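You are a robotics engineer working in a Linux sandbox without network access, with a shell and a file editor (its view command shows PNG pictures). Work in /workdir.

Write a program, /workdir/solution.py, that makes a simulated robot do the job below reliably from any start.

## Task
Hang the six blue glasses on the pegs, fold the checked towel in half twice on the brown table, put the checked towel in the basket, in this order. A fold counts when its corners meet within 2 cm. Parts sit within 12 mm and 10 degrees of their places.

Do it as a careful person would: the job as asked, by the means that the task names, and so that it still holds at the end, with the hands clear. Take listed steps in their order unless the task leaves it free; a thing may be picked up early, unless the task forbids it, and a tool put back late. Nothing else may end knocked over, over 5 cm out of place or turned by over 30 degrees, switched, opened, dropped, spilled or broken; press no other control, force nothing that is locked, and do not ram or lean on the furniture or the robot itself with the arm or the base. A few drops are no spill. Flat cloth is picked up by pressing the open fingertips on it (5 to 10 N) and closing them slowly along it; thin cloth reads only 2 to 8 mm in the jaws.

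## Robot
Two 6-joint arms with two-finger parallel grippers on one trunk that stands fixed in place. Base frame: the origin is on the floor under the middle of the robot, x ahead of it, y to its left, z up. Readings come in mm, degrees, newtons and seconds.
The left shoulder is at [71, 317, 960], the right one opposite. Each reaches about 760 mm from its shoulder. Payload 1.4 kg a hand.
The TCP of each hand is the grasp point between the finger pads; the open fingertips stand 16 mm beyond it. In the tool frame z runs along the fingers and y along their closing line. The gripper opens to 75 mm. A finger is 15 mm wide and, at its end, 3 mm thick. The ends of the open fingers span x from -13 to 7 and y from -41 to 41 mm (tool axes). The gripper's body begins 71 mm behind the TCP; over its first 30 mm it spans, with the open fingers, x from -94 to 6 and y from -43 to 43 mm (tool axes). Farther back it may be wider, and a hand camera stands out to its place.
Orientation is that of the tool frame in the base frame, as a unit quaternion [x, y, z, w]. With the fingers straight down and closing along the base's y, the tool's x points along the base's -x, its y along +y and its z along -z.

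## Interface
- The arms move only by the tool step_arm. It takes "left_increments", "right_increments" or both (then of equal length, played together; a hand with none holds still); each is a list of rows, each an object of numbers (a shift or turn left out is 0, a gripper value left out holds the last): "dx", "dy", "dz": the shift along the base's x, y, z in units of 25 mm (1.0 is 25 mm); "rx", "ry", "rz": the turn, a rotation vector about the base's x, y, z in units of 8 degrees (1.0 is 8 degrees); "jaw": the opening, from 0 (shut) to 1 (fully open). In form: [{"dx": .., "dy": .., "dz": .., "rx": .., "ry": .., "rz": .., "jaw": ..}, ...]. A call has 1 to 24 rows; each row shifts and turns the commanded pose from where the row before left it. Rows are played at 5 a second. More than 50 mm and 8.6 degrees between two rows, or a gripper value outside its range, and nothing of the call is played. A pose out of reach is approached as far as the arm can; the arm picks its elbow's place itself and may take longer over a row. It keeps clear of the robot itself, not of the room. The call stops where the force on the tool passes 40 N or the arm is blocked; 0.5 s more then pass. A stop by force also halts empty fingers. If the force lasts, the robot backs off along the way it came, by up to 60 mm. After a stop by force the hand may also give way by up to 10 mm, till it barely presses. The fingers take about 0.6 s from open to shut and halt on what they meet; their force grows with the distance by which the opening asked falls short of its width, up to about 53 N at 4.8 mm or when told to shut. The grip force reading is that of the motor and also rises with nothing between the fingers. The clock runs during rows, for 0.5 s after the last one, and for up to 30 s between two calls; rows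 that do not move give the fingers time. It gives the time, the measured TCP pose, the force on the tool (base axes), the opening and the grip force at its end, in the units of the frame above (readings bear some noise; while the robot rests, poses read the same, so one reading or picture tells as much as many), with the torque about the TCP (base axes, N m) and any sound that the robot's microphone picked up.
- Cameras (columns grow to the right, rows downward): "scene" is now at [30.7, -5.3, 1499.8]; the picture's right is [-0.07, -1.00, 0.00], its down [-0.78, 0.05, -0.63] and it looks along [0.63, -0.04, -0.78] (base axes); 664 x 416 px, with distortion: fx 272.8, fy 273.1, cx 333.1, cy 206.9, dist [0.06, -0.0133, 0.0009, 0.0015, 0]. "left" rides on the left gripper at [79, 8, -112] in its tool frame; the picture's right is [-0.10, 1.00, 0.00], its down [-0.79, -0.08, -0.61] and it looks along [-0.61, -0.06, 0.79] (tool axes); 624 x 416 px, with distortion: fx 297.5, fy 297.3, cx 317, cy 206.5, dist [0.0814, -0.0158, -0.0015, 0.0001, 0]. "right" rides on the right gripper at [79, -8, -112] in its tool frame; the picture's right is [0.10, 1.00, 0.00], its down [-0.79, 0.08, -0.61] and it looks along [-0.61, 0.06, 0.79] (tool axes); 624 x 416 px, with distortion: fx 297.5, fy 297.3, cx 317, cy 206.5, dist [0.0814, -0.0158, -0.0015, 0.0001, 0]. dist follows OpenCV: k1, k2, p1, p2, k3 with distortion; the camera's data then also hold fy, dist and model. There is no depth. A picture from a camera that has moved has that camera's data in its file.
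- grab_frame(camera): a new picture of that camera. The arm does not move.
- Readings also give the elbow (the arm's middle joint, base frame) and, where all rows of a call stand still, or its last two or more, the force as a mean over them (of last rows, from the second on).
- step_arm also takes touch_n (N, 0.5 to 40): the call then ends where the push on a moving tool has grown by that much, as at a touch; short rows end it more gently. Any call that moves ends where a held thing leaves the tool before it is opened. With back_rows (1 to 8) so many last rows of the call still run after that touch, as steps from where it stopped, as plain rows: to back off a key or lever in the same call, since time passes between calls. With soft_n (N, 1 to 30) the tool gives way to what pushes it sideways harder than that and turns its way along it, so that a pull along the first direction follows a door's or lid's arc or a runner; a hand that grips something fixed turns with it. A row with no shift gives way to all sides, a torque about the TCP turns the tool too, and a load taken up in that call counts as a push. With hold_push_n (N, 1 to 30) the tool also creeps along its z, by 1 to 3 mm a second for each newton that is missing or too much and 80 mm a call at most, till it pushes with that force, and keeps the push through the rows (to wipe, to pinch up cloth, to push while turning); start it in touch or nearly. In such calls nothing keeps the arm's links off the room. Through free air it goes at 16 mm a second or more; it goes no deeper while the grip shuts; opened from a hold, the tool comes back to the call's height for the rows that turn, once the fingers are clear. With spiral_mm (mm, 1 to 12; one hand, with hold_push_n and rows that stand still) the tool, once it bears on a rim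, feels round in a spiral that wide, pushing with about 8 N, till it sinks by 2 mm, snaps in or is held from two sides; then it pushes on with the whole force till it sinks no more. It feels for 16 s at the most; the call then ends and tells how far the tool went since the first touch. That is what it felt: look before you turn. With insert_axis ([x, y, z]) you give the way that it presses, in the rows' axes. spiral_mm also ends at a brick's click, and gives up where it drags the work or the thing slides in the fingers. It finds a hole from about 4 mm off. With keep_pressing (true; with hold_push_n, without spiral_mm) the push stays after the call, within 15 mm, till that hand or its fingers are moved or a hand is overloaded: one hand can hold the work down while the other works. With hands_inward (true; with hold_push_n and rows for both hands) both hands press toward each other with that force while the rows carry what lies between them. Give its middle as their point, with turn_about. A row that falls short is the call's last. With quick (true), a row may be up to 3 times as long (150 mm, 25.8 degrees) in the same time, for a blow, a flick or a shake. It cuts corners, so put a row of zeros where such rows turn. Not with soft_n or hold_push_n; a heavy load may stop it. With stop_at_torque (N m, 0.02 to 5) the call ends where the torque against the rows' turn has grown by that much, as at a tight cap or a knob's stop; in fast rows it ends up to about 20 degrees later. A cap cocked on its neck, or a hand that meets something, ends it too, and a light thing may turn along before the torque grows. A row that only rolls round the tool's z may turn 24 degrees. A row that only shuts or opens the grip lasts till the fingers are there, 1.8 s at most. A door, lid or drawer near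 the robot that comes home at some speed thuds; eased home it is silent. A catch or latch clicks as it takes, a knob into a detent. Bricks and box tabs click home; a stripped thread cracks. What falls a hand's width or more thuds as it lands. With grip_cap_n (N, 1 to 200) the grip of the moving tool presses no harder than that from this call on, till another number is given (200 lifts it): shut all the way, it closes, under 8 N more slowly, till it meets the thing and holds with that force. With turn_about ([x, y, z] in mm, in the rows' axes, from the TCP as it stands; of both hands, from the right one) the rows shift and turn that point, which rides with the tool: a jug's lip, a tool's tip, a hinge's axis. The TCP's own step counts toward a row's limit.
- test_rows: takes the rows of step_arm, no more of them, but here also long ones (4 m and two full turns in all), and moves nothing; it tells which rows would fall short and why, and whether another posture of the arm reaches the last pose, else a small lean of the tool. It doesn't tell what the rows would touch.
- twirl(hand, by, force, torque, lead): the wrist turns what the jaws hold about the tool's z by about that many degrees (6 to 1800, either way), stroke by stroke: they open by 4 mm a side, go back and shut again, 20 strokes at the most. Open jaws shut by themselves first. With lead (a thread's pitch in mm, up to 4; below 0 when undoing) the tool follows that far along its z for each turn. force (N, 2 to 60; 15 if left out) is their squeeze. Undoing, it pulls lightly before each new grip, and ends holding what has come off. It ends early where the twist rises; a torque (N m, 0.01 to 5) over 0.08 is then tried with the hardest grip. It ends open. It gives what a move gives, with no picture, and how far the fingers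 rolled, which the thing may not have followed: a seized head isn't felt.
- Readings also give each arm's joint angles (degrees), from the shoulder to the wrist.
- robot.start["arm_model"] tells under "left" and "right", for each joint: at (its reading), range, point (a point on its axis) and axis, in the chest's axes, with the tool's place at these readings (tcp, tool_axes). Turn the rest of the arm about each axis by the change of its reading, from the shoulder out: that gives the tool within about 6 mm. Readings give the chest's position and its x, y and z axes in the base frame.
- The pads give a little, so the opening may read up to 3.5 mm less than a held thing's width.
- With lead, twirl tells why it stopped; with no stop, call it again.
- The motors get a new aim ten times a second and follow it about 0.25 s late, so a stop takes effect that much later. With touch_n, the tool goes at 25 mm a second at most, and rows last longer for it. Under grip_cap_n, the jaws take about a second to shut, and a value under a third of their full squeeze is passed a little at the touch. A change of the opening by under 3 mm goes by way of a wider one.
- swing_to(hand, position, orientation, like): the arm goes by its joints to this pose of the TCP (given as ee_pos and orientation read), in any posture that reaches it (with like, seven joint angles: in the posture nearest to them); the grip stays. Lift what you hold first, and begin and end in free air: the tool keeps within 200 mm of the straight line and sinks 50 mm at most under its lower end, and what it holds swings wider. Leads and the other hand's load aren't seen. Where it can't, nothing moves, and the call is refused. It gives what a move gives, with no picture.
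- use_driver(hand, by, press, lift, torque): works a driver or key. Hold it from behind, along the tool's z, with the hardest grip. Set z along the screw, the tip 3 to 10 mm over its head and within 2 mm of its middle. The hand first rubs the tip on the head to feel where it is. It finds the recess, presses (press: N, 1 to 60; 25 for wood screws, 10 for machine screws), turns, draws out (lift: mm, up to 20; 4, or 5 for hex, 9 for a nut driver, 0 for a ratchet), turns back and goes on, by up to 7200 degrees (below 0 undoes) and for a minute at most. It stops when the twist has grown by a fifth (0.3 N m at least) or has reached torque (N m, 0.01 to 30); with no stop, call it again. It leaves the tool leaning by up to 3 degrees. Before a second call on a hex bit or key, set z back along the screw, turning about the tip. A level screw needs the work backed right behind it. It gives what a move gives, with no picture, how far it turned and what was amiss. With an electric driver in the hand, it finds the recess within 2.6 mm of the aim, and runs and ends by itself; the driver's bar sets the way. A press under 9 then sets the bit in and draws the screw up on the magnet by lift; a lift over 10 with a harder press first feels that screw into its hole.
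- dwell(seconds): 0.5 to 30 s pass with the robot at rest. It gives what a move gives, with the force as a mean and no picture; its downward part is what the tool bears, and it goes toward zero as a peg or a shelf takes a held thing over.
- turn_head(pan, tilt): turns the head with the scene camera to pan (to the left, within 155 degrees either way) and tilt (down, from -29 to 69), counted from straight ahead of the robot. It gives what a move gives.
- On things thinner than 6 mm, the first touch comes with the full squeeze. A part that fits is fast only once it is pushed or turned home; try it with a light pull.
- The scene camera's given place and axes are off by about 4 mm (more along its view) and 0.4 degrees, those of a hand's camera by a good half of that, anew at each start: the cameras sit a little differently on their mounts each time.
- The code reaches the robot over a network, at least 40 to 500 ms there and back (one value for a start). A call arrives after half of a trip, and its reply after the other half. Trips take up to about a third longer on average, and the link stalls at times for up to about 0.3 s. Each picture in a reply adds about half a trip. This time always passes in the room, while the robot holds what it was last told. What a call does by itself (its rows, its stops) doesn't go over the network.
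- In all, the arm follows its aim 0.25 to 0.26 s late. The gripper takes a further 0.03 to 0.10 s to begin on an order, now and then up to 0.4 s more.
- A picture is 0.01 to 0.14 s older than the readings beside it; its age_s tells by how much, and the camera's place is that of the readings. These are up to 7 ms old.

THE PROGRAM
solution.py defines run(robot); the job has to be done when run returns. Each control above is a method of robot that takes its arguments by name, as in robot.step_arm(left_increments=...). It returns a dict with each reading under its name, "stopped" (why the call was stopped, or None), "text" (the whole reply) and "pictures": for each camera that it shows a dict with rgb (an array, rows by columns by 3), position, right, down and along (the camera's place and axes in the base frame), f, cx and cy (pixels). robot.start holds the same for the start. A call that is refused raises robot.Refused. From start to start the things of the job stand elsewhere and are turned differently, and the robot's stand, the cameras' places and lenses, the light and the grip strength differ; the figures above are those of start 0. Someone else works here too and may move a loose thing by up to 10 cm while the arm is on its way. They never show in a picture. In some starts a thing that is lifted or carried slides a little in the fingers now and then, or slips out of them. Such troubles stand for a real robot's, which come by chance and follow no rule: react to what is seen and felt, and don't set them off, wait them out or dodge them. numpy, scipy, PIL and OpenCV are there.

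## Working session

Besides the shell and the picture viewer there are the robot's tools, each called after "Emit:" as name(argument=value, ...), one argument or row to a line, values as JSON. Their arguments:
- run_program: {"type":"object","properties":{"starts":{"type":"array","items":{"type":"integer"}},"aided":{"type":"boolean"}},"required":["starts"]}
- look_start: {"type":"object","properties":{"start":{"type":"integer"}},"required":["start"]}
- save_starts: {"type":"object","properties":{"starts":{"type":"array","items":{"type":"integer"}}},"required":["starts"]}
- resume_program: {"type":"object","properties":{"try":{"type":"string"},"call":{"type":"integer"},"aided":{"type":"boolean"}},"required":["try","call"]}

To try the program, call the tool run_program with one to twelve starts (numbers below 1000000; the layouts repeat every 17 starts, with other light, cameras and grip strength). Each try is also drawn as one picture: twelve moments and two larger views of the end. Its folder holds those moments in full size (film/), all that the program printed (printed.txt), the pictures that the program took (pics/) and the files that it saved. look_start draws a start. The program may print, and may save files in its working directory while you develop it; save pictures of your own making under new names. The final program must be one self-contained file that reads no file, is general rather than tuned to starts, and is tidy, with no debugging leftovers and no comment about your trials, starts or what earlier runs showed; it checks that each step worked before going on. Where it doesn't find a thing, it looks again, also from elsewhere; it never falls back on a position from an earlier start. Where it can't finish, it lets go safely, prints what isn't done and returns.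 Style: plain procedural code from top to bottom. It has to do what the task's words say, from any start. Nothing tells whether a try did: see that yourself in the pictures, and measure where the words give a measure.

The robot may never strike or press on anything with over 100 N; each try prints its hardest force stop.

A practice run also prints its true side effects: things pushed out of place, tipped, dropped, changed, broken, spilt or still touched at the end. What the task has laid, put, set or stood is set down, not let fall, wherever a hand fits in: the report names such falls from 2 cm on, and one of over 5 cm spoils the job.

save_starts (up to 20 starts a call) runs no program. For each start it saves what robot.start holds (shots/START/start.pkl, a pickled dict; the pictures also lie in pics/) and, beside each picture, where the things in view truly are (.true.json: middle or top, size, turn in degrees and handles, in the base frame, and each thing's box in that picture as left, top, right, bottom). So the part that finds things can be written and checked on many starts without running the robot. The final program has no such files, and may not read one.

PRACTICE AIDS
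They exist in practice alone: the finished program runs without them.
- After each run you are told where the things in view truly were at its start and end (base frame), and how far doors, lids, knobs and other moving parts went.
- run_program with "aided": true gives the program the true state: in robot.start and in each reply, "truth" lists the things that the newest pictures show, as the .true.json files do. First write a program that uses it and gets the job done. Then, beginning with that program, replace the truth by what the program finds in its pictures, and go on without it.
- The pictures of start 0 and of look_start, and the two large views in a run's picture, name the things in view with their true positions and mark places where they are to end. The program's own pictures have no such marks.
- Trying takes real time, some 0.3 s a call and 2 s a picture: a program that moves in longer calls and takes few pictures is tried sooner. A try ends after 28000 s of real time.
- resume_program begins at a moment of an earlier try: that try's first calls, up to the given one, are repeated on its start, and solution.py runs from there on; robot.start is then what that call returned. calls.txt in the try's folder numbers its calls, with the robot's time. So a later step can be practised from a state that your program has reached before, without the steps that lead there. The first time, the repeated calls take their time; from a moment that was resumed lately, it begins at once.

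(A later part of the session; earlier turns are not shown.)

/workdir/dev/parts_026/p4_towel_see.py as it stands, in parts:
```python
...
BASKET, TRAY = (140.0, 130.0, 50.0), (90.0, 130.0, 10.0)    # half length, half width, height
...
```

Emit:
run_program(
  starts=[149,150,151,152,153,154,155,156,157,158,161,162],
  aided=true,
)

```text
start 149: the program ran to its end; ended at 949 s after 435 calls; force stops 0; side effects: none; picture: runs/026_start149/film.png
truly, at the start (base frame, mm): 
truly, at the end (base frame, mm): blue glass middle [612.0, 382.0, 805.0], turned -82.0 degrees; blue glass middle [614.0, 233.0, 805.0], turned -66.0 degrees; blue glass middle [612.0, 305.0, 805.0], turned -79.0 degrees; blue glass middle [686.0, 379.0, 805.0], turned -99.0 degrees; blue glass middle [686.0, 305.0, 805.0], turned -53.0 degrees; blue glass middle [686.0, 233.0, 805.0], turned -53.0 degrees; checked towel middle [500.0, -11.0, 767.0], its own corners [[517.0, -178.0, 758.0], [490.0, 123.0, 774.0], [424.0, 75.0, 753.0], [487.0, -29.0, 772.0]], 20% lying open; brown table top [696.0, -293.0, 750.0], turned -90.0 degrees; towel basket top [512.0, -413.0, 754.0], turned -77.0 degrees; draining tray middle [455.0, 310.0, 755.0], turned -90.0 degrees; basket middle [512.0, -413.0, 775.0], turned -77.0 degrees
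Not done: folding the towel and putting it in the basket (late).

start 150: the program ran to its end; ended at 949 s after 494 calls; force stops 0; side effects: none; picture: runs/026_start150/film.png
truly, at the start (base frame, mm): 
truly, at the end (base frame, mm): blue glass middle [516.0, 436.0, 805.0], turned -106.0 degrees; blue glass middle [515.0, 363.0, 805.0], turned -76.0 degrees; blue glass middle [517.0, 283.0, 805.0], turned -38.0 degrees; blue glass middle [591.0, 430.0, 805.0], turned -132.0 degrees; blue glass middle [592.0, 360.0, 805.0], turned -8.0 degrees; blue glass middle [591.0, 290.0, 805.0], turned -26.0 degrees; checked towel middle [452.0, -13.0, 763.0], its own corners [[379.0, -133.0, 756.0], [417.0, 27.0, 751.0], [434.0, 187.0, 762.0], [386.0, -104.0, 751.0]], 29% lying open; brown table top [595.0, -244.0, 750.0], turned -90.0 degrees; towel basket top [426.0, -390.0, 754.0], turned -96.0 degrees; draining tray middle [358.0, 350.0, 755.0], turned -92.0 degrees; basket middle [426.0, -390.0, 775.0], turned -96.0 degrees; glass stand middle [550.0, 360.0, 787.0], turned -90.0 degrees; tumbler middle [560.0, -625.0, 796.0], turned -90.0 degrees
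Not done: folding the towel and putting it in the basket (late).

start 151: the program ran to its end; ended at 999 s after 499 calls; force stops 0; side effects: none; picture: runs/026_start151/film.png
truly, at the start (base frame, mm): 
truly, at the end (base frame, mm): blue glass middle [615.0, 480.0, 805.0], turned -77.0 degrees; blue glass middle [614.0, 335.0, 805.0], turned -74.0 degrees; blue glass middle [611.0, 406.0, 805.0], turned -69.0 degrees; blue glass middle [688.0, 479.0, 805.0], turned -84.0 degrees; blue glass middle [689.0, 406.0, 805.0], turned -92.0 degrees; blue glass middle [689.0, 338.0, 805.0], turned -56.0 degrees; checked towel middle [444.0, 6.0, 759.0], its own corners [[426.0, -130.0, 755.0], [370.0, 106.0, 757.0], [411.0, -108.0, 775.0], [388.0, -92.0, 752.0]], 30% lying open; brown table top [695.0, -194.0, 750.0], turned -90.0 degrees; towel basket top [523.0, -348.0, 754.0], turned -108.0 degrees; draining tray middle [462.0, 416.0, 755.0], turned -87.0 degrees; basket middle [523.0, -348.0, 775.0], turned -108.0 degrees
Not done: folding the towel and putting it in the basket (late).

start 152: the program ran to its end; ended at 919 s after 440 calls; force stops 0; side effects: none; picture: runs/026_start152/film.png
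truly, at the start (base frame, mm): 
truly, at the end (base frame, mm): blue glass middle [565.0, 428.0, 805.0], turned -26.0 degrees; blue glass middle [566.0, 356.0, 805.0], turned -23.0 degrees; blue glass middle [562.0, 292.0, 805.0], turned -62.0 degrees; blue glass middle [635.0, 432.0, 805.0], turned -160.0 degrees; blue glass middle [637.0, 356.0, 805.0], turned -51.0 degrees; blue glass middle [637.0, 285.0, 805.0], turned -48.0 degrees; checked towel middle [417.0, -2.0, 755.0], its own corners [[371.0, -184.0, 768.0], [370.0, 171.0, 754.0], [345.0, 185.0, 761.0], [364.0, -179.0, 777.0]], 46% lying open; brown table top [645.0, -244.0, 750.0], turned -90.0 degrees; towel basket top [492.0, -385.0, 754.0], turned -115.0 degrees; draining tray middle [409.0, 343.0, 755.0], turned -90.0 degrees; basket middle [492.0, -385.0, 775.0], turned -115.0 degrees; glass stand middle [600.0, 360.0, 787.0], turned -90.0 degrees
Not done: folding the towel and putting it in the basket (late).

start 153: the program ran to its end; ended at 266 s after 171 calls; force stops 0; side effects: blue glass broken; picture: runs/026_start153/film.png
truly, at the start (base frame, mm): 
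truly, at the end (base frame, mm): blue glass middle [682.0, 531.0, 805.0], turned -74.0 degrees; blue glass middle [611.0, 532.0, 805.0], turned -129.0 degrees; blue glass middle [610.0, 457.0, 805.0], turned -80.0 degrees; blue glass middle [7650.0, -15704.0, -60012.0], turned -156.0 degrees; blue glass middle [683.0, 387.0, 805.0], turned -98.0 degrees; blue glass middle [683.0, 459.0, 805.0], turned -89.0 degrees; checked towel middle [521.0, 118.0, 774.0], its own corners [[510.0, 139.0, 751.0], [524.0, 23.0, 763.0], [530.0, 114.0, 813.0], [509.0, 256.0, 751.0]], 21% lying open; brown table top [696.0, -143.0, 750.0], turned -90.0 degrees; towel basket top [520.0, -303.0, 754.0], turned -72.0 degrees; basket middle [520.0, -303.0, 775.0], turned -72.0 degrees; draining tray middle [450.0, 458.0, 755.0], turned -99.0 degrees
Not done: hanging the glasses; folding the towel and putting it in the basket (not all glasses hang on their pegs).

start 154: the program ran to its end; ended at 989 s after 472 calls; force stops 0; side effects: none; picture: runs/026_start154/film.png
truly, at the start (base frame, mm): 
truly, at the end (base frame, mm): blue glass middle [514.0, 537.0, 805.0], turned -107.0 degrees; blue glass middle [515.0, 465.0, 805.0], turned -94.0 degrees; blue glass middle [515.0, 384.0, 805.0], turned -56.0 degrees; blue glass middle [586.0, 530.0, 805.0], turned -117.0 degrees; blue glass middle [590.0, 457.0, 805.0], turned -95.0 degrees; blue glass middle [591.0, 386.0, 805.0], turned -64.0 degrees; checked towel middle [451.0, 17.0, 764.0], its own corners [[568.0, -21.0, 751.0], [413.0, 50.0, 753.0], [550.0, 1.0, 751.0], [422.0, 112.0, 751.0]], 21% lying open; brown table top [596.0, -143.0, 750.0], turned -90.0 degrees; towel basket top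 [453.0, -282.0, 754.0], turned -101.0 degrees; draining tray middle [358.0, 436.0, 755.0], turned -89.0 degrees; basket middle [453.0, -282.0, 775.0], turned -101.0 degrees; glass stand middle [550.0, 460.0, 787.0], turned -90.0 degrees; tumbler middle [560.0, -525.0, 796.0], turned -90.0 degrees; tumbler middle [572.0, -618.0, 796.0], turned -90.0 degrees
Not done: folding the towel and putting it in the basket (late).

start 155: the program ran to its end; ended at 974 s after 507 calls; force stops 0; side effects: none; picture: runs/026_start155/film.png
truly, at the start (base frame, mm): 
truly, at the end (base frame, mm): blue glass middle [511.0, 434.0, 805.0], turned -119.0 degrees; blue glass middle [514.0, 358.0, 805.0], turned -17.0 degrees; blue glass middle [510.0, 290.0, 805.0], turned -50.0 degrees; blue glass middle [584.0, 427.0, 805.0], turned -119.0 degrees; blue glass middle [586.0, 356.0, 805.0], turned -6.0 degrees; blue glass middle [582.0, 291.0, 805.0], turned -63.0 degrees; checked towel middle [451.0, -10.0, 766.0], its own corners [[364.0, -128.0, 762.0], [423.0, 111.0, 753.0], [425.0, 112.0, 764.0], [437.0, -149.0, 766.0]], 23% lying open; brown table top [595.0, -244.0, 750.0], turned -90.0 degrees; towel basket top [456.0, -399.0, 754.0], turned -83.0 degrees; draining tray middle [355.0, 344.0, 755.0], turned -92.0 degrees; basket middle [456.0, -399.0, 775.0], turned -83.0 degrees; glass stand middle [550.0, 360.0, 787.0], turned -90.0 degrees; tumbler middle [560.0, -625.0, 796.0], turned -90.0 degrees
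Not done: folding the towel and putting it in the basket (late).

start 156: the program ran to its end; ended at 1086 s after 571 calls; force stops 0; side effects: none; picture: runs/026_start156/film.png
truly, at the start (base frame, mm): blue glass middle [490.0, 521.0, 801.0], turned -86.0 degrees; blue glass middle [496.0, 434.0, 801.0], turned -86.0 degrees; blue glass middle [502.0, 346.0, 801.0], turned -86.0 degrees; blue glass middle [400.0, 515.0, 801.0], turned -86.0 degrees; blue glass middle [406.0, 427.0, 801.0], turned -86.0 degrees; blue glass middle [412.0, 340.0, 801.0], turned -86.0 degrees; checked towel middle [521.0, 118.0, 774.0], its own corners [[510.0, 139.0, 751.0], [525.0, 23.0, 763.0], [530.0, 114.0, 813.0], [509.0, 256.0, 751.0]], 21% lying open; brown table top [695.0, -144.0, 750.0], turned -90.0 degrees; towel basket top [538.0, -289.0, 754.0], turned -66.0 degrees; draining tray middle [451.0, 430.0, 755.0], turned -86.0 degrees
truly, at the end (base frame, mm): blue glass middle [613.0, 534.0, 805.0], turned -116.0 degrees; blue glass middle [611.0, 456.0, 805.0], turned -47.0 degrees; blue glass middle [614.0, 385.0, 805.0], turned -62.0 degrees; blue glass middle [688.0, 535.0, 805.0], turned -86.0 degrees; blue glass middle [689.0, 456.0, 805.0], turned -53.0 degrees; blue glass middle [687.0, 385.0, 805.0], turned -74.0 degrees; checked towel middle [486.0, 83.0, 755.0], its own corners [[450.0, 266.0, 751.0], [471.0, -103.0, 751.0], [479.0, -106.0, 763.0], [419.0, 258.0, 754.0]], 44% lying open; brown table top [695.0, -144.0, 750.0], turned -90.0 degrees; towel basket top [521.0, -300.0, 754.0], turned -63.0 degrees; draining tray middle [448.0, 436.0, 755.0], turned -87.0 degrees; basket middle [521.0, -300.0, 775.0], turned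 -63.0 degrees
Not done: folding the towel and putting it in the basket (late).

start 157: the program ran to its end; ended at 987 s after 516 calls; force stops 0; side effects: none; picture: runs/026_start157/film.png
truly, at the start (base frame, mm): blue glass middle [458.0, 373.0, 801.0], turned -97.0 degrees; blue glass middle [447.0, 286.0, 801.0], turned -97.0 degrees; blue glass middle [437.0, 199.0, 801.0], turned -97.0 degrees; blue glass middle [368.0, 384.0, 801.0], turned -97.0 degrees; blue glass middle [358.0, 297.0, 801.0], turned -97.0 degrees; blue glass middle [347.0, 210.0, 801.0], turned -97.0 degrees; checked towel middle [471.0, -32.0, 774.0], its own corners [[460.0, -11.0, 751.0], [474.0, -127.0, 763.0], [480.0, -36.0, 813.0], [459.0, 106.0, 751.0]], 21% lying open; brown table top [645.0, -294.0, 750.0], turned -90.0 degrees; towel basket top [440.0, -409.0, 754.0], turned -89.0 degrees; draining tray middle [403.0, 292.0, 755.0], turned -97.0 degrees; glass stand middle [600.0, 310.0, 787.0], turned -90.0 degrees; basket middle [440.0, -409.0, 775.0], turned -89.0 degrees
truly, at the end (base frame, mm): blue glass middle [568.0, 381.0, 805.0], turned -111.0 degrees; blue glass middle [565.0, 312.0, 805.0], turned -16.0 degrees; blue glass middle [569.0, 239.0, 805.0], turned -43.0 degrees; blue glass middle [634.0, 385.0, 805.0], turned -168.0 degrees; blue glass middle [640.0, 307.0, 805.0], turned -43.0 degrees; blue glass middle [638.0, 236.0, 805.0], turned -53.0 degrees; checked towel middle [455.0, -65.0, 766.0], its own corners [[440.0, 91.0, 753.0], [393.0, -174.0, 756.0], [443.0, -135.0, 752.0], [489.0, 24.0, 766.0]], 29% lying open; brown table top [645.0, -294.0, 750.0], turned -90.0 degrees; towel basket top [440.0, -409.0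, 754.0], turned -89.0 degrees; basket middle [440.0, -409.0, 775.0], turned -89.0 degrees; draining tray middle [403.0, 292.0, 755.0], turned -97.0 degrees; glass stand middle [600.0, 310.0, 787.0], turned -90.0 degrees
Not done: folding the towel and putting it in the basket (late).

start 158: the program ran to its end; ended at 1235 s after 614 calls; force stops 0; side effects: none; picture: runs/026_start158/film.png
truly, at the start (base frame, mm): blue glass middle [493.0, 536.0, 801.0], turned -87.0 degrees; blue glass middle [497.0, 449.0, 801.0], turned -87.0 degrees; blue glass middle [502.0, 361.0, 801.0], turned -87.0 degrees; blue glass middle [403.0, 532.0, 801.0], turned -87.0 degrees; blue glass middle [407.0, 444.0, 801.0], turned -87.0 degrees; blue glass middle [412.0, 356.0, 801.0], turned -87.0 degrees; checked towel middle [521.0, 118.0, 774.0], its own corners [[510.0, 139.0, 751.0], [524.0, 23.0, 763.0], [530.0, 114.0, 813.0], [509.0, 256.0, 751.0]], 21% lying open; brown table top [696.0, -143.0, 750.0], turned -90.0 degrees; towel basket top [541.0, -297.0, 754.0], turned -89.0 degrees; draining tray middle [452.0, 446.0, 755.0], turned -87.0 degrees
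truly, at the end (base frame, mm): blue glass middle [614.0, 530.0, 805.0], turned -156.0 degrees; blue glass middle [611.0, 386.0, 805.0], turned -77.0 degrees; blue glass middle [611.0, 456.0, 805.0], turned -77.0 degrees; blue glass middle [687.0, 457.0, 805.0], turned -129.0 degrees; blue glass middle [685.0, 385.0, 805.0], turned -83.0 degrees; blue glass middle [687.0, 529.0, 805.0], turned -117.0 degrees; checked towel middle [507.0, 53.0, 751.0], its own corners [[366.0, 235.0, 751.0], [393.0, -129.0, 751.0], [603.0, -130.0, 756.0], [599.0, 233.0, 762.0]], 91% lying open; brown table top [696.0, -143.0, 750.0], turned -90.0 degrees; towel basket top [536.0, -302.0, 754.0], turned -87.0 degrees; draining tray middle [452.0, 446.0, 755.0], turned -87.0 degrees; basket middle [536.0, -302.0, 775.0], turned -87.0 degrees
Not done: folding the towel and putting it in the basket (late).

start 161: the program ran to its end; ended at 971 s after 438 calls; force stops 0; side effects: none; picture: runs/026_start161/film.png
truly, at the start (base frame, mm): 
truly, at the end (base frame, mm): blue glass middle [518.0, 581.0, 805.0], turned -115.0 degrees; blue glass middle [517.0, 506.0, 805.0], turned -101.0 degrees; blue glass middle [516.0, 433.0, 805.0], turned -66.0 degrees; blue glass middle [589.0, 580.0, 805.0], turned -116.0 degrees; blue glass middle [590.0, 507.0, 805.0], turned -91.0 degrees; blue glass middle [590.0, 435.0, 805.0], turned -80.0 degrees; checked towel middle [425.0, 115.0, 753.0], its own corners [[350.0, 299.0, 751.0], [369.0, -68.0, 754.0], [391.0, -67.0, 754.0], [376.0, 297.0, 756.0]], 52% lying open; brown table top [596.0, -93.0, 750.0], turned -90.0 degrees; towel basket top [389.0, -245.0, 754.0], turned -90.0 degrees; draining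 tray middle [355.0, 498.0, 755.0], turned -95.0 degrees; basket middle [389.0, -245.0, 775.0], turned -90.0 degrees; tumbler middle [560.0, -475.0, 796.0], turned -90.0 degrees; glass stand middle [550.0, 510.0, 787.0], turned -90.0 degrees; tumbler middle [572.0, -568.0, 796.0], turned -90.0 degrees
Not done: folding the towel and putting it in the basket (late).

start 162: the program ran to its end; ended at 1024 s after 528 calls; force stops 0; side effects: none; picture: runs/026_start162/film.png
truly, at the start (base frame, mm): 
truly, at the end (base frame, mm): blue glass middle [461.0, 482.0, 805.0], turned -108.0 degrees; blue glass middle [462.0, 407.0, 805.0], turned -95.0 degrees; blue glass middle [464.0, 340.0, 805.0], turned -61.0 degrees; blue glass middle [534.0, 478.0, 805.0], turned -113.0 degrees; blue glass middle [536.0, 410.0, 805.0], turned -80.0 degrees; blue glass middle [537.0, 337.0, 805.0], turned -12.0 degrees; checked towel middle [462.0, 32.0, 756.0], its own corners [[566.0, -70.0, 751.0], [525.0, 196.0, 764.0], [383.0, 231.0, 764.0], [344.0, -113.0, 751.0]], 72% lying open; brown table top [546.0, -193.0, 750.0], turned -90.0 degrees; towel basket top [383.0, -269.0, 754.0], turned -96.0 degrees; draining tray middle [308.0, 407.0, 755.0], turned -94.0 degrees; basket middle [383.0, -269.0, 775.0], turned -96.0 degrees; glass stand middle [500.0, 410.0, 787.0], turned -90.0 degrees; tumbler middle [510.0, -575.0, 796.0], turned -90.0 degrees; tumbler middle [522.0, -668.0, 796.0], turned -90.0 degrees
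Not done: folding the towel and putting it in the basket (late).
```

```bash
cd /workdir/runs; for d in 026_start*; do echo "== $d"; grep -E "^(HANGS|WALK|MISS|FLAT|CHEAT|OFFSETS|SUB FOLD2|DONE|CRASH|frame|BASKET|PINCH)" $d/log.txt | sed 's/np.float64//g; s/np.True_/T/g; s/np.False_/F/g; s/True/T/g; s/False/F/g; s/array//g; s/\([0-9]\)\.[0-9]*/\1/g' | tr -d "'{}()" | sed 's/left/L/g; s/right/R/g; s/  */ /g' | grep -v PINCH | cut -c1-130; done | head -230
```

```text
== 026_start149
HANGS span 301 L: 3, 20, R: 2, 46
WALK 0 span 301 hem 284 held L: T, R: F L: [399, 110], T, R: [ 458, -168], F
HANGS span 188 L: 3, 21, R: 0, 24
WALK 1 span 188 hem 265 held L: T, R: T L: [371, 143], T, R: [ 359, -121], T
MISS an arm fell short of its pose
HANGS span 325 L: 1, 14, R: 0, 74
WALK 0 span 325 hem 318 held L: T, R: T L: [347, 98], T, R: [ 389, -217], T
HANGS span 186 L: 1, 9, R: 2, 35
WALK 1 span 186 hem 266 held L: T, R: F L: [359, 128 ], T, R: [ 360, -138], T
HANGS span 270 L: 1, 12, R: 0, 32
WALK 2 span 270 hem 170 held L: T, R: T L: [409, 4], F, R: [ 387, -165], T
MISS an arm fell short of its pose
HANGS span 277 L: 1, 25, R: 0, 20
WALK 0 span 277 hem 338 held L: T, R: T L: [444, 173], F, R: [ 412, -162], F
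HANGS span 164 L: 3, 17, R: 0, 17
WALK 1 span 164 hem 228 held L: F, R: T L: [365, 108], T, R: [ 397, -117], T
HANGS span 284 L: 1, 38, R: 0, 20
WALK 2 span 284 hem 169 held L: F, R: T L: [386, 124], T, R: [425, -41], F
HANGS span 243 L: 3, 94, R: 0, 19
WALK 3 span 243 hem 150 held L: F, R: T L: [405, 175], F, R: [374, 28 ], T
HANGS span 293 L: 1, 9, R: 0, 20
WALK 4 span 293 hem 235 held L: T, R: T L: [447 , 61], T, R: [ 491, -169], T
frame 329 127 area 0 filled 0 10
MISS the towel does not lie as it should
HANGS span 277 L: 1, 15, R: 0, 11
WALK 0 span 277 hem 261 held L: T, R: T L: [440, 76 ], T, R: [ 500, -178], T
frame 336 130 area 0 filled 0 9
MISS the towel does not lie as it should
HANGS span 294 L: 1, 19, R: 0, 24
WALK 0 span 294 hem 251 held L: F, R: T L: [425, 70], T, R: [ 485, -173], T
frame 348 121 area 0 filled 0 13
MISS the towel does not lie as it should
== 026_start150
MISS the glass is not in the fingers
HANGS span 251 L: 3, 45, R: 2, 57
WALK 0 span 251 hem 275 held L: T, R: F L: [314, 104], T, R: [ 410, -153], T
HANGS span 234 L: 3, 38, R: 0, 19
WALK 1 span 234 hem 265 held L: T, R: T L: [317, 155], T, R: [ 307, -110], T
HANGS span 308 L: 1, 16, R: 0, 12
WALK 2 span 308 hem 364 held L: T, R: T L: [335, 186], T, R: [ 320, -177], T
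frame 374 238 area 0 filled 0 -2
MISS the towel does not lie as it should
HANGS span 332 L: 2, 19, R: 3, 27
WALK 0 span 332 hem 365 held L: T, R: T L: [350, 149], T, R: [ 350, -216 ], T
frame 385 248 area 0 filled 0 0
FLAT 0 373 []
frame 390 157 area 0 filled 0 -0
CHEAT the plies lie too far from where they should
OFFSETS L: [-14, 2], R: [-0, 0] true L: [-3, 10], R: [18, -4] low moved L: [ 1, -2], R: [-6, 7]
OFFSETS L: [-10, 4], R: [-0 , -0] true L: [0, 9 ], R: [18, -4] low moved L: [ 1, -3], R: [-6, 7]
OFFSETS L: [-7, 3], R: [-0, 0] true L: [3, 6], R: [17, -5] low moved L: [ 1, -3], R: [-6, 7]
SUB FOLD2 [[19, 1, 4], [25, -3, 8], [36, 14, 19], [8, 0, 1]] spread 31 top 791
frame 190 145 area 0 filled 0 -5
MISS the basket is not to be seen
HANGS span 185 L: 3, 25, R: 3, 179
WALK 0 span 185 hem 87 held L: F, R: T L: [343, -54], T, R: [ 343, -142], F
HANGS span 188 L: 1, 57, R: 3, 175
WALK 1 span 188 hem 219 held L: F, R: T L: [443, 74 ], T, R: [ 331, -115 ], T
HANGS span 139 L: 0, 15, R: 0, 131
WALK 2 span 139 hem 80 held L: T, R: T L: [342, 55], T, R: [356, -23], F
HANGS span 129 L: 0, 24, R: 1, 33
WALK 3 span 129 hem 99 held L: T, R: T L: [401, -58], F, R: [ 395, -158], F
MISS the arms would touch each other
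MISS the towel is not in the fingers
MISS there is no room for the hand
MISS there is no room for the hand
MISS stopped in row 4 R hand: the held thing L the tool; the commanded pose is now the measured one
== 026_start151
MISS the fingers met something beside the glass
HANGS span 305 L: 3, 21, R: 1, 20
WALK 0 span 305 hem 33 held L: T, R: F L: [323, 154], T, R: [337 , 124], F
HANGS span 219 L: 3, 19, R: 0, 28
WALK 1 span 219 hem 257 held L: T, R: T L: [362, 146], T, R: [ 367, -111], F
HANGS span 283 L: 3, 12, R: 2, 16
WALK 2 span 283 hem 309 held L: T, R: T L: [388, 202], T, R: [ 358, -105], T
HANGS span 217 L: 1, 22, R: 2, 21
WALK 3 span 217 hem 247 held L: T, R: T L: [401, 159], F, R: [362, -85], T
HANGS span 312 L: 3, 16, R: 2, 21
WALK 4 span 312 hem 261 held L: T, R: T L: [379, 252], T, R: [374, -8], F
frame 357 261 area 0 filled 0 -0
MISS the towel does not lie as it should
HANGS span 234 L: 0, 24, R: 1, 88
WALK 0 span 234 hem 250 held L: T, R: F L: [368, 143], T, R: [ 378, -106], T
HANGS span 203 L: 0, 19, R: 3, 15
WALK 1 span 203 hem 198 held L: T, R: T L: [366, 80], F, R: [ 365, -117], F
HANGS span 306 L: 2, 23, R: 3, 12
WALK 2 span 306 hem 352 held L: T, R: T L: [394, 228 ], T, R: [ 371, -123], T
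frame 375 257 area 0 filled 0 -0
FLAT 0 369 [L]
FLAT 1 373 [L]
FLAT 2 372 [L]
MISS the towel does not lie flat
HANGS span 328 L: 1, 27, R: 0, 16
WALK 0 span 328 hem 345 held L: F, R: T L: [356, 221], T, R: [ 371, -123], F
frame 376 260 area 0 filled 0 1
FLAT 0 368 [R]
FLAT 1 373 []
frame 384 157 area 0 filled 0 -0
CHEAT the plies lie too far from where they should
OFFSETS L: [-0, 3], R: [-6, -1] true L: [12, -5], R: [-2, 5] low moved L: [-2, 9], R: [ 0, -2]
OFFSETS L: [-0, 2], R: [-5, -1] true L: [14, -3], R: [-1, 6] low moved L: [-5, 7], R: [-0, -2 ]
SUB FOLD2 [[29, 13, 25], [6, 30, 2], [45, -9, 5], [-16, 228, 7]] spread 243 top 793
frame 252 150 area 0 filled 0 8
MISS the towel does not lie as it should
== 026_start152
HANGS span 292 L: 3, 20, R: 2, 57
WALK 0 span 292 hem 267 held L: T, R: F L: [353, 138], T, R: [ 399 , -125], F
HANGS span 196 L: 3, 26, R: 0, 21
WALK 1 span 196 hem 265 held L: T, R: T L: [324, 130], T, R: [ 325, -135], T
HANGS span 291 L: 1, 18, R: 0, 18
WALK 2 span 291 hem 325 held L: T, R: T L: [305, 132], T, R: [ 341, -190], T
HANGS span 203 L: 1, 23, R: 2, 34
WALK 3 span 203 hem 256 held L: T, R: F L: [345, 116], F, R: [ 338, -139], T
MISS an arm fell short of its pose
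HANGS span 280 L: 1, 23, R: 0, 36
WALK 0 span 280 hem 297 held L: T, R: F L: [350, 119], F, R: [ 328 , -177], T
HANGS span 201 L: 1, 21, R: 2, 15
WALK 1 span 201 hem 222 held L: T, R: T L: [325, 57 ], T, R: [ 353, -164 ], T
HANGS span 222 L: 3, 24, R: 2, 9
WALK 2 span 222 hem 204 held L: T, R: T L: [373 , 121], T, R: [395, -81], F
HANGS span 197 L: 3, 14, R: 0, 41
WALK 3 span 197 hem 250 held L: T, R: T L: [331, 106], T, R: [ 367 , -141], F
HANGS span 311 L: 3, 13, R: 2, 22
WALK 4 span 311 hem 257 held L: T, R: T L: [321, 99], F, R: [ 321, -157], F
frame 350 248 area 0 filled 0 -0
MISS the towel does not lie as it should
HANGS span 224 L: 0, 31, R: 1, 31
WALK 0 span 224 hem 283 held L: F, R: F L: [361, 156], T, R: [ 334, -126], T
HANGS span 221 L: 2, 18, R: 1, 21
WALK 1 span 221 hem 262 held L: T, R: F L: [342, 127], F, R: [ 328, -135 ], T
HANGS span 297 L: 2, 16, R: 3, 27
WALK 2 span 297 hem 353 held L: T, R: F L: [313 , 157], T, R: [ 344, -195 ], T
frame 371 253 area 0 filled 0 2
FLAT 0 371 []
frame 373 144 area 0 filled 0 0
MISS the plies lie too far from where they should
== 026_start153
MISS stopped in row 4 L hand: the held thing L the tool; the commanded pose is now the measured one
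MISS a glass is missing
MISS a glass is missing
MISS a glass is missing
MISS a glass is missing
MISS a glass is missing
MISS a glass is missing
MISS a glass is missing
MISS a glass is missing
MISS a glass is missing
== 026_start154
HANGS span 298 L: 3, 13, R: 1, 28
WALK 0 span 298 hem 108 held L: T, R: F L: [323, 148], T, R: [370, 50], F
HANGS span 218 L: 3, 18, R: 0, 30
WALK 1 span 218 hem 252 held L: T, R: T L: [328, 161], T, R: [334 , -90], F
HANGS span 284 L: 3, 11, R: 2, 20
WALK 2 span 284 hem 301 held L: T, R: T L: [362, 218], T, R: [328, -81 ], F
HANGS span 192 L: 3, 14, R: 0, 29
WALK 3 span 192 hem 201 held L: T, R: F L: [349 , 136], T, R: [293, -56], T
HANGS span 284 L: 3, 11, R: 2, 14
WALK 4 span 284 hem 258 held L: T, R: T L: [452, 202], T, R: [349, -34], F
frame 305 146 area 0 filled 0 -25
MISS the towel does not lie as it should
HANGS span 291 L: 3, 32, R: 2, 10
WALK 0 span 291 hem 316 held L: T, R: T L: [447, 211], T, R: [383, -98], T
frame 337 128 area 0 filled 0 0
MISS the towel does not lie as it should
HANGS span 346 L: 3, 4, R: 1, 14
WALK 0 span 346 hem 323 held L: T, R: T L: [554, 282], T, R: [520, -39 ], T
frame 372 111 area 0 filled 0 -0
MISS the towel does not lie as it should
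HANGS span 329 L: 3, 37, R: 1, 9
WALK 0 span 329 hem 265 held L: T, R: F L: [340, 200], T, R: [435, -47 ], F
HANGS span 150 L: 3, 37, R: 0, 33
WALK 1 span 150 hem 53 held L: T, R: T L: [348, 73], F, R: [328 , 24], T
HANGS span 269 L: 1, 32, R: 0, 26
WALK 2 span 269 hem 307 held L: F, R: T L: [338, 195], F, R: [ 371, -110], T
MISS there is no room for the hand
MISS stopped in row 16 L hand: the held thing L the tool; the commanded pose is now the measured one
HANGS span 189 L: 1, 135, R: 3, 5
WALK 0 span 189 hem 54 held L: F, R: F L: [366, 77], T, R: [389, 28 ], F
HANGS span 145 L: 1, 127, R: 0, 24
WALK 1 span 145 hem 46 held L: F, R: T L: [372, 47], T, R: [374, 0], F
HANGS span 145 L: 3, 28, R: 0, 24
WALK 2 span 145 hem 87 held L: T, R: T L: [397, 50], F, R: [390, -36 ], T
frame 206 202 area 0 filled 0 70
MISS the towel does not lie as it should
== 026_start155
HANGS span 300 L: 3, 13, R: 1, 11
WALK 0 span 300 hem 34 held L: T, R: F L: [327, 60], T, R: [341, 28], F
HANGS span 226 L: 3, 13, R: 0, 20
WALK 1 span 226 hem 269 held L: T, R: T L: [327, 153], T, R: [ 335, -115], T
HANGS span 293 L: 1, 22, R: 0, 15
WALK 2 span 293 hem 331 held L: F, R: T L: [332, 187], T, R: [ 350, -143], F
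HANGS span 177 L: 3, 48, R: 0, 17
WALK 3 span 177 hem 232 held L: T, R: T L: [367, 199], T, R: [320, -28], F
HANGS span 255 L: 3, 43, R: 2, 50
WALK 4 span 255 hem 324 held L: T, R: T L: [340 , 153], T, R: [ 380, -168], F
frame 352 288 area 0 filled 0 -0
MISS an edge of the towel is not to be seen
HANGS span 298 L: 0, 29, R: 1, 12
WALK 0 span 298 hem 343 held L: T, R: F L: [360, 147 ], T, R: [ 338, -196], T
frame 369 244 area 0 filled 0 1
MISS the towel does not lie as it should
HANGS span 334 L: 3, 14, R: 2, 19
WALK 0 span 334 hem 352 held L: T, R: T L: [341, 163 ], T, R: [ 354, -189 ], F
frame 377 243 area 0 filled 0 1
FLAT 0 373 [R]
FLAT 1 376 [R]
FLAT 2 377 [R]
MISS the towel does not lie flat
HANGS span 336 L: 0, 24, R: 1, 16
WALK 0 span 336 hem 369 held L: T, R: F L: [342, 158], T, R: [ 325, -210], T
frame 382 258 area 0 filled 0 -0
FLAT 0 371 []
frame 378 161 area 0 filled 0 1
CHEAT a corner of the lower ply is tucked in
OFFSETS L: [0, 7], R: [-7, -7] true L: [16, 9], R: [ 5, -6] low moved L: [-8, 0], R: [-3, 4]
OFFSETS L: [1, 5 ], R: [-4, -5] true L: [16, 8 ], R: [ 5, -4] low moved L: [-8, 0], R: [-3, 4]
SUB FOLD2 [[18, 4, 6], [36, 11, 29], [11, 24, 21], [19, 4, 13]] spread 27 top 792
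frame 198 141 area 0 filled 0 0
MISS the basket is not to be seen
MISS the arms would touch each other
MISS the arms would touch each other
HANGS span 190 L: 2, 36, R: 0, 136
WALK 0 span 190 hem 95 held L: F, R: F L: [353, -36], F, R: [ 357, -131], F
HANGS span 251 L: 2, 39, R: 3, 41
WALK 1 span 251 hem 247 held L: F, R: F L: [418, 115], T, R: [ 356, -124], T
frame 319 153 area 0 filled 0 1
MISS the towel does not lie as it should
== 026_start156
MISS the glass is not in the fingers
```

```bash
cd /workdir/runs; cat > ../dev/s26.sh <<'E'
for d in $@; do echo "== $d"; grep -E "^(HANGS|WALK|MISS|FLAT|CHEAT|OFFSETS|SUB FOLD2|DONE|CRASH|frame|BASKET)" $d/log.txt | sed 's/np.float64//g; s/np.True_/T/g; s/np.False_/F/g; s/True/T/g; s/False/F/g; s/array//g; s/area 0\./area /; s/filled 0\./filled /; s/\([0-9]\)\.[0-9]*/\1/g' | tr -d "'{}()" | sed 's/left/L/g; s/right/R/g; s/  */ /g; s/^\(WALK . \)span [0-9]* \(hem [0-9]*\).*/\2/; s/^HANGS span//; s/MISS the towel does not lie as it should/X/' | cut -c1-110 | tr '\n' '|' ; echo; done
E
bash ../dev/s26.sh 026_start15[678] 026_start16*; cat ../dev/t_v.py ../dev/t_m.py ../dev/show7.py
```

```text
== 026_start156
MISS the glass is not in the fingers| 230 L: 3, 29, R: 1, 12|hem 195| 213 L: 3, 29, R: 0, 19|hem 133| 317 L: 1, 13, R: 0, 21|hem 360|frame 377 282 area 9 filled 87 -2|FLAT 0 375 [L]|FLAT 1 377 [L]|FLAT 2 368 [L]|MISS the towel does not lie flat| 316 L: 2, 43, R: 3, 25|hem 354|frame 381 255 area 88 filled 93 5|FLAT 0 379 [L]|FLAT 1 382 []|frame 382 156 area 53 filled 92 2|OFFSETS L: [-0, -0], R: [-1, 1] true L: [14, -1 ], R: [0, 1 ] low moved L: [-4, 7], R: [ 1, -1]|SUB FOLD2 [[30, 19, 24], [3, 7, 3], [12, 16, 16], [10, -4, 1]] spread 31 top 787|frame 192 144 area 25 filled 94 7|MISS the basket is not to be seen| 185 L: 2,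 168, R: 2, 21|hem 6| 218 L: 1, 181, R: 0, 10|hem 18| 270 L: 1, 21, R: 3, 27|hem 212| 218 L: 1, 23, R: 2, 15|hem 264| 315 L: 3, 22, R: 2, 16|hem 357|frame 375 264 area 87 filled 91 -0|FLAT 0 375 [R]|MISS an edge of the towel is not to be seen| 344 L: 0, 20, R: 1, 22|hem 369|frame 384 259 area 92 filled 96 2|FLAT 0 378 []|frame 377 140 area 46 filled 89 2|CHEAT the plies lie too far from where they should|CHEAT the plies lie too far from where they should|OFFSETS L: [13, -5], R: [-15, 1] true L: [-13 , 4], R: [-0, -2 ] low moved L: [0, 0], R: [-1, -0]|MISS an edge of the towel is not to be seen|
== 026_start157
 303 L: 3, 22, R: 1, 10|hem 6| 174 L: 3, 21, R: 0, 19|hem 242| 306 L: 1, 16, R: 0, 20|hem 356|frame 371 265 area 83 filled 87 -2|MISS an edge of the towel is not to be seen| 334 L: 2, 18, R: 3, 21|hem 357|frame 377 254 area 89 filled 96 -0|FLAT 0 378 [L]|FLAT 1 378 [L]|FLAT 2 376 [L]|MISS the towel does not lie flat| 337 L: 1, 23, R: 0, 25|hem 371|frame 379 255 area 89 filled 94 -2|FLAT 0 377 []|frame 374 160 area 54 filled 93 -1|CHEAT a corner of the lower ply is tucked in|OFFSETS L: [-11, 0], R: [-1, 2] true L: [3, 4], R: [14, 5] low moved L: [-1, 0], R: [-1, 1]|OFFSETS L: [-5, -2], R: [-0, 1] true L: [ 8 , -0], R: [14, 3] low moved L: [-1 , 0], R: [-1, 1]|SUB FOLD2 [[28, 8, 11], [42, -5, 9], [18, -7, 1], [30, 31, 6]] spread 39 top 787|frame 198 145 area 26 filled 93 -0|MISS true spread|MISS the towel is not in the fingers| 185 L: 1, 168, R: 3, 11|hem 142| 215 L: 0, 17, R: 3, 11|hem 165| 143 L: 0, 125, R: 3, 11|hem 65| 174 L: 1, 9, R: 3, 10|hem 138| 194 L: 0, 18, R: 3, 11|hem 65|frame 230 178 area 25 filled 63 -20|X| 200 L: 0, 23, R: 3, 22|MISS the towel is not to be seen|
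== 026_start158
 305 L: 3, 18, R: 1, 29|hem 31|MISS an arm fell short of its pose| 338 L: 0, 34, R: 1, 74|hem 363|frame 377 201 area 68 filled 92 7|X| 338 L: 3, 18, R: 2, 14|hem 370|frame 382 256 area 91 filled 96 -0|FLAT 0 374 []|frame 380 165 area 56 filled 92 0|CHEAT a corner of the lower ply is tucked in|OFFSETS L: [-8, 1 ], R: [0, 2 ] true L: [8 , 0], R: [11 , 2] low moved L: [-12, 2], R: [-4, 0]|OFFSETS L: [-5, -0], R: [0, 2 ] true L: [10 , 0], R: [11 , 2] low moved L: [-11, 1], R: [-4, 0]|MISS an edge of the towel is not to be seen| 334 L: 0, 25, R: 1, 12|hem 366|frame 382 287 area 1 filled 96 4|FLAT 0 375 [L]|FLAT 1 375 [L]|FLAT 2 376 [L]|MISS the towel does not lie flat| 332 L: 3, 15, R: 2, 20|hem 368|frame 380 259 area 91 filled 95 2|FLAT 0 374 []|frame 378 166 area 57 filled 93 1|CHEAT a corner of the lower ply is tucked in|MISS an edge of the towel is not to be seen| 343 L: 0, 13, R: 1, 15|hem 362|frame 385 251 area 9 filled 96 1|FLAT 0 376 [L]|FLAT 1 376 [L]|FLAT 2 376 [L]|MISS the towel does not lie flat| 336 L: 3, 14, R: 2, 17|hem 365|frame 382 256 area 92 filled 97 1|FLAT 0 373 [R]|FLAT 1 372 [R]|FLAT 2 372 [R]|MISS the towel does not lie flat| 332 L: 0, 13, R: 1, 11|hem 360|frame 382 249 area 88 filled 95 -0|FLAT 0 373 [L]|FLAT 1 374 [L]|FLAT 2 374 [L]|MISS the towel does not lie flat| 349 L: 3, 10, R: 2, 16|hem 360|frame 383 257 area 92 filled 96 1|FLAT 0 375 [R]|FLAT 1 373 [R]|FLAT 2 372 [R]|MISS the towel does not lie flat|
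== 026_start161
 300 L: 3, 22, R: 1, 18|hem 30| 224 L: 3, 22, R: 0, 24|hem 267| 309 L: 1, 15, R: 0, 23|hem 334| 203 L: 1, 16, R: 2, 32|hem 223| 300 L: 3, 25, R: 2, 35|hem 375|frame 379 263 area 85 filled 88 -0|FLAT 0 377 []|frame 379 157 area 52 filled 91 -0|OFFSETS L: [ 2, -4 ], R: [0, 4] true L: [15, 0], R: [9, 6] low moved L: [-4, 1], R: [3, 2]|SUB FOLD2 [[21, 15, 13], [39, 8, 7], [18, -3, 1], [24, 29, 7]] spread 32 top 781|frame 199 149 area 27 filled 94 0|MISS true spread| 185 L: 3, 122, R: 0, 90|hem 111|MISS the next corner is out of reach| 312 L: 2, 28, R: 0, 63|hem 133| 217 L: 2, 27, R: 1, 18|hem 246| 300 L: 0, 10, R: 1, 13|hem 367|frame 381 257 area 83 filled 87 1|FLAT 0 371 []|frame 375 163 area 54 filled 9 1|MISS a corner of the lower ply is tucked in|
== 026_start162
MISS the glass is not in the fingers| 300 L: 3, 15, R: 1, 25|hem 51| 214 L: 3, 17, R: 0, 22|hem 250| 321 L: 1, 29, R: 0, 21|hem 361|frame 369 259 area 84 filled 91 -0|FLAT 0 365 []|frame 374 158 area 54 filled 94 -0|OFFSETS L: [-1 , 5], R: [-0, 3] true L: [8, 1], R: [15 , -2] low moved L: [-11 , 4], R: [-12, -2 ]|SUB FOLD2 [[12, 5, 13], [24, 13, 8], [-2, 3, 1], [3, 36, 4]] spread 33 top 799|frame 202 146 area 27 filled 93 -2|MISS true spread|MISS the towel is not in the fingers| 185 L: 1, 160, R: 3, 12|hem 108| 217 L: 0, 30, R: 3, 14|hem 220| 109 L: 0, 29, R: 0, 96|hem 4| 281 L: 0, 20, R: 2, 34|hem 201| 206 L: 1, 17, R: 2, 34|hem 238|frame 330 271 area 78 filled 9 86|X| 248 L: 3, 40, R: 2, 30|hem 263| 191 L: 1, 99, R: 2, 32|hem 195| 262 L: 3, 66, R: 2, 35|hem 316| 131 L: 3, 61, R: 0, 42|hem 220| 285 L: 1, 30, R: 0, 44|hem 362|frame 373 261 area 74 filled 78 2|X|
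import sys
from off import *
ims=[];labs=[]
cols=int(sys.argv[1])
for a in sys.argv[2:]:
    run,c=a.split(':'); want=set()
    for x in c.split(','):
        lo,hi=(x.split('-')*2)[:2] if '-' in x else (x,x); want|=set(range(int(lo),int(hi)+1))
    for v in load(run):
        if v['call'] in want:
            im=bgr(v)[:,:624].copy(); t=v['truth'].get('checked towel')
            for i,c in enumerate(t['own_corners'] if t else []):
                p=project(v,np.array(c)).astype(int); cv2.circle(im,tuple(p.tolist()),4,(255,255,0)); cv2.putText(im,str(i),tuple((p+4).tolist()),0,.6,(255,255,0))
            ims.append(im); labs.append(f"{run[9:]} {v['call']} {v['name']}")
mont(ims,'m1.png',cols,min(1,1560/624/cols),labs)
import sys,re
from off import *
# t_m.py cols thick run:calls -> picture and map with mask
cols=int(sys.argv[1]); thick=float(sys.argv[2]); ims=[];labs=[]
for a in sys.argv[3:]:
    run,c=a.split(':'); want=set(map(int,c.split(',')))
    V=load(run); keep=pickle.load(open(f'/workdir/runs/{run}/mark_glasses.pkl','rb'))[1]
    bot.stands,bot.tray=keep['stands'],keep['tray']; sc=[v for v in V if v['name']=='scene'][-1]; bot.edge=find_edge(sc); bot.tray=find_tray(sc)
    for v in V:
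        if v['call'] in want:
            c=forward(v['name'],true_joints(v['joints'][v['name']],0,bot.arm[v['name']].errors))[0][:2]
            t=towel_map(v,c,207,1.0,thick); im=from_above(v,bgr(v),t.grid,752+thick).astype(np.uint8)
            im[t.unknown]=im[t.unknown]//2+(60,0,0); im[t.mask&~shrunk(t.mask,1)]=(0,255,0)
            ims+=[bgr(v)[:,104:520],im[::-1,::-1].copy()]; labs+=[f"{run[9:]} {v['call']} {v['name']}",'']
mont(ims,'m1.png',cols,1560/416/cols,labs)
import sys,re
from off import *
# show7.py scale cols run ... : the judged top views, with the places that were pinched next and the true corners
scale=float(sys.argv[1]); cols=int(sys.argv[2]); ims=[]
for a in sys.argv[3:]:
    run,_,rng=a.partition(':'); lo,hi=map(int,rng.split('-')) if rng else (0,9999)
    txt=open(f'/workdir/runs/{run}/log.txt').read()
    first=int(re.search(r'MARK glasses call (\d+)',txt).group(1))
    site=re.search(r'site \S+ \[\s*(\S+)\s+(\S+?)\s*\]',txt); cx,cy=float(site.group(1))+160,float(site.group(2))
    last=None
    for v in load(run):
        m=re.search(r'\[%d\] look scene[^\n]*\ntray[^\n]*\nbasket[^\n]*\nsite[^\n]*\nSCORE(.*?)(?=\ntray|\Z)'%v['call'],txt,re.S)
        if v['name']=='scene' and v['call']>first and m and lo<=v['call']<=hi:
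            t=v['truth'].get('checked towel'); C=np.array(t['own_corners']) if t else np.zeros((0,3))
            g=plan_grid((cx,cy),230,scale); im=from_above(v,bgr(v),g,752).astype(np.uint8)[::-1,::-1].copy()
            px=lambda q:tuple((len(g)-1-(np.array(q[:2])-g[0,0])/scale)[::-1].astype(int).tolist())
            for a,b in re.findall(r'middle \[(.*?)\] \[(.*?)\]',m.group(1)):
                cv2.circle(im,px(np.fromstring(a,sep=' ')+np.fromstring(b,sep=' ')),4,(0,255,0),-1)
            for i,c in enumerate(C): cv2.circle(im,px(c),3,(255,255,0) if c[2]<753 else (255,0,0),-1)
            tag='S' if 'STROKE' in m.group(1) else 'F' if 'fold1' in m.group(1) else '1' if 'middle' in m.group(1) and 'chosen' not in m.group(1) else ''
            cv2.putText(im,f"{run[9:]} {v['call']} {tag}",(2,12),0,.45,(255,255,255))
            if last is not None and C.shape==last.shape and np.abs(C-last).max()<3: ims.pop()
            last=C; ims.append(im)
ims+= [ims[0]*0]*(-len(ims)%cols)
cv2.imwrite('m1.png',np.vstack([np.hstack(ims[i:i+cols]) for i in range(0,len(ims),cols)]))
```

```bash
cd /workdir/runs; for s in 156 161 162; do echo == $s; grep -E "^(true ply|ply|low|lengths|DRAG|OFFSETS|ENDS|FLAT|SUB|VARIANT|pull|PINCH|MISS|scoop|basket )|look (left|right)" 026_start$s/log.txt | awk '/^FLAT/{f=1} f' | sed 's/np.float64//g; s/array//g; s/\([0-9]\)\.[0-9]*/\1/g; s/\(look [a-z]*\).*/\1/' | tr -d "'{}()" | sed 's/left/L/g; s/right/R/g; s/  */ /g' | awk '/^basket/{next} /^true ply/{g=1} g{print; n++} n>44{exit}' | cut -c1-170; done
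```

```text
== 156
true ply L top [33 1] low [8 9] lengths 377 376
ply L breadth 147 top [22 0]
low [0 4] ear 1
true ply R top [12 -1] low [ 8 -5] lengths 377 376
ply R breadth 133 top [10 0]
low [ 0 -3] ear 3
lengths 379 380
DRAG L: [-22, -5 ], R: [-9, -4] L L: [-1, 1], R: [0, 0] lead L: [-21, 1], R: [-16, -8]
 [322] look L
 [323] look R
ENDS L: 1, R: 1 L: [[23, 6], [9, 7]], R: [[6, -2], [6, -3]]
OFFSETS L: [-0, -0], R: [-1, 1] true L: [14, -1 ], R: [0, 1 ] low moved L: [-4, 7], R: [ 1, -1]
VARIANT inset 62
VARIANT release 12
VARIANT strip roll 4
scoop L az 3 tilt 0 L: [[23, 6], [9, 7]]
PINCH L: 3
SUB scooped [[27, 30, 21], [10, 367, 2], [13, 30, 22], [15, 377, 1]] spread 346 top 786
 [331] look L
pull 38 gap 56
 [334] look R
ENDS R: 3 R: [[3, 8], [10, -4]]
SUB pulled [[2, 364, 44], [3, 8, 2], [-14, 358, 52], [10, -4, 1]] spread 368 top 810
VARIANT lay 22, 40
SUB down [[-37, -5, 8], [-59, -36, 3], [-49, -16, 21], [-52, -47, 2]] spread 45 top 787
 [340] look L
SUB opened [[-36, -12, 21], [-59, -36, 3], [-48, -26, 19], [-52, -47, 1]] spread 39 top 787
 [343] look L
SUB swept [[-30, -27, 25], [-59, -36, 3], [-49, -28, 16], [-52, -47, 1]] spread 30 top 787
SUB L [[-32, -24, 24], [-59, -36, 3], [-49, -27, 16], [-52, -47, 1]] spread 31 top 787
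SUB FOLD2 [[30, 19, 24], [3, 7, 3], [12, 16, 16], [10, -4, 1]] spread 31 top 787
 [349] look R
ENDS R: 4 R: [[0, 14], [28, 23], [11, 22], [5, 3]]
 [351] look R
VARIANT basket open
VARIANT pad roll 5
scoop R az 10 tilt 0 R: [[0, 14], [28, 23], [11, 22], [5, 3]]
PINCH R: 4
SUB scooped [[36, 49, 52], [2, 41, 34], [12, 60, 45], [6, 34, 33]] spread 35 top 802
 [358] look R
SUB lifted [[33, 20, 89], [2, 25, 75], [17, 39, 78], [6, 18, 74]] spread 31 top 839
MISS the basket is not to be seen
 [372] look L
 [373] look R
PINCH L: 2, R: 2
== 161
true ply L top [20 -1] low [2 5] lengths 371 369
ply L breadth 133 top [14 0]
low [0 3] ear 0
true ply R top [39 2] low [12 0] lengths 371 369
ply R breadth 144 top [24 1]
low [0 0] ear 2
lengths 373 372
DRAG L: [-15, -3], R: [-24, -2] L L: [-1, 1], R: [-1, -3 ] lead L: [-27, -0], R: [-19, -8]
 [282] look L
 [283] look R
ENDS L: 3, R: 4 L: [[27, 3], [12, 3]], R: [[25, 8], [15, 1]]
OFFSETS L: [ 2, -4 ], R: [0, 4] true L: [15, 0], R: [9, 6] low moved L: [-4, 1], R: [3, 2]
VARIANT inset 62
VARIANT release 12
VARIANT strip roll 4
scoop L az 0 tilt 0 L: [[27, 3], [12, 3]]
PINCH L: 2
SUB scooped [[11, 353, 13], [34, 34, 46], [5, 369, 1], [31, 11, 19]] spread 359 top 796
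 [291] look L
pull 51 gap 43
 [294] look R
ENDS R: 6 R: [[21, 16], [18, -4]]
SUB pulled [[21, 16, 14], [14, 341, 70], [18, -3, 1], [-3, 361, 40]] spread 364 top 820
VARIANT lay 22, 40
SUB down [[-41, -30, 15], [-18, -11, 38], [-44, -48, 1], [-36, -13, 12]] spread 45 top 792
 [299] look L
SUB opened [[-41, -30, 15], [-21, -26, 30], [-44, -48, 1], [-38, -13, 8]] spread 35 top 786
 [302] look L
SUB swept [[-41, -31, 12], [-23, -38, 8], [-44, -48, 1], [-38, -16, 7]] spread 32 top 781
SUB L [[-41, -31, 13], [-23, -38, 7], [-44, -48, 1], [-38, -16, 7]] spread 32 top 781
SUB FOLD2 [[21, 15, 13], [39, 8, 7], [18, -3, 1], [24, 29, 7]] spread 32 top 781
 [308] look R
ENDS R: 2 R: [[33, 8], [16, 18], [11, 1], [21, 31]]
 [310] look R
MISS true spread
 [322] look L
 [323] look R
PINCH L: 2, R: 2
MISS the next corner is out of reach
 [347] look L
 [348] look R
PINCH L: 2, R: 3
 [374] look R
PINCH R: 2
 [396] look L
== 162
true ply L top [19 2] low [-0 3] lengths 368 373
ply L breadth 146 top [19 0]
low [0 0] ear 2
true ply R top [23 4] low [-1 2] lengths 368 373
ply R breadth 145 top [21 11]
low [0 0] ear 1
lengths 366 377
DRAG L: [-19, -0], R: [-20, -11] L L: [-0, 1], R: [-0, -0] lead L: [-21, 7 ], R: [-19, -12]
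 [254] look L
 [255] look R
ENDS L: 1, R: 4 L: [[-2, 3], [7, 5]], R: [[-3, 5], [12, 2]]
OFFSETS L: [-1 , 5], R: [-0, 3] true L: [8, 1], R: [15 , -2] low moved L: [-11 , 4], R: [-12, -2 ]
VARIANT inset 62
VARIANT release 12
VARIANT strip roll 4
scoop L az -0 tilt 0 L: [[-2, 3], [7, 5]]
PINCH L: 1
SUB scooped [[-2, 375, 13], [10, 25, 33], [-16, 377, 1], [2, 21, 29]] spread 356 top 785
 [263] look L
pull 89 gap 5
 [266] look R
ENDS R: 2 R: [[-1, 2], [12, 4]]
SUB pulled [[12, 5, 13], [15, 363, 51], [-2, 2, 1], [7, 363, 47]] spread 361 top 806
VARIANT lay 60, 0
SUB down [[-49, -40, 14], [-36, -20, 26], [-64, -42, 1], [-55, -7, 16]] spread 36 top 808
 [272] look L
SUB opened [[-50, -40, 14], [-38, -32, 9], [-64, -42, 1], [-58, -9, 4]] spread 34 top 800
 [275] look L
SUB swept [[-50, -40, 14], [-38, -32, 9], [-64, -42, 1], [-58, -9, 4]] spread 34 top 800
SUB L [[-50, -40, 13], [-38, -32, 8], [-64, -42, 1], [-59, -9, 4]] spread 33 top 799
SUB FOLD2 [[12, 5, 13], [24, 13, 8], [-2, 3, 1], [3, 36, 4]] spread 33 top 799
 [280] look R
ENDS R: 7 R: [[-5, 10], [4, 42], [22, 17], [9, 11]]
 [282] look R
MISS true spread
 [288] look L
 [289] look R
PINCH L: 2, R: 0
MISS the towel is not in the fingers
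 [301] look L
 [302] look R
PINCH L: 3, R: 2
 [322] look L
PINCH L: 2
 [345] look R
```

```bash
cd /workdir/dev; grep -n "look left\|look right" ../runs/026_start156/log.txt | cut -d' ' -f4-6 | tr '\n' ' ' | cut -c1-900; python3 t_v.py 2 026_start156:300-323 026_start162:240-255
```

```text
[5] look left [6] look right [8] look left [9] look right [11] look left [12] look right [14] look left [15] look right [17] look left [18] look right [20] look left [21] look right [23] look left [24] look right [26] look left [27] look right [31] look left [33] look left [35] look left [42] look left [53] look left [60] look left [71] look left [78] look left [89] look left [97] look left [104] look left [115] look left [122] look left [132] look left [139] look left [152] look left [153] look right [175] look right [198] look left [220] look left [221] look right [235] look left [236] look right [251] look left [252] look right [258] look left [259] look right [278] look left [279] look right [294] look left [295] look right [310] look left [311] look right [322] look left [323] look right [331] look left [334] look right [340] look left [343] look left [349] look right [351] look rig
```

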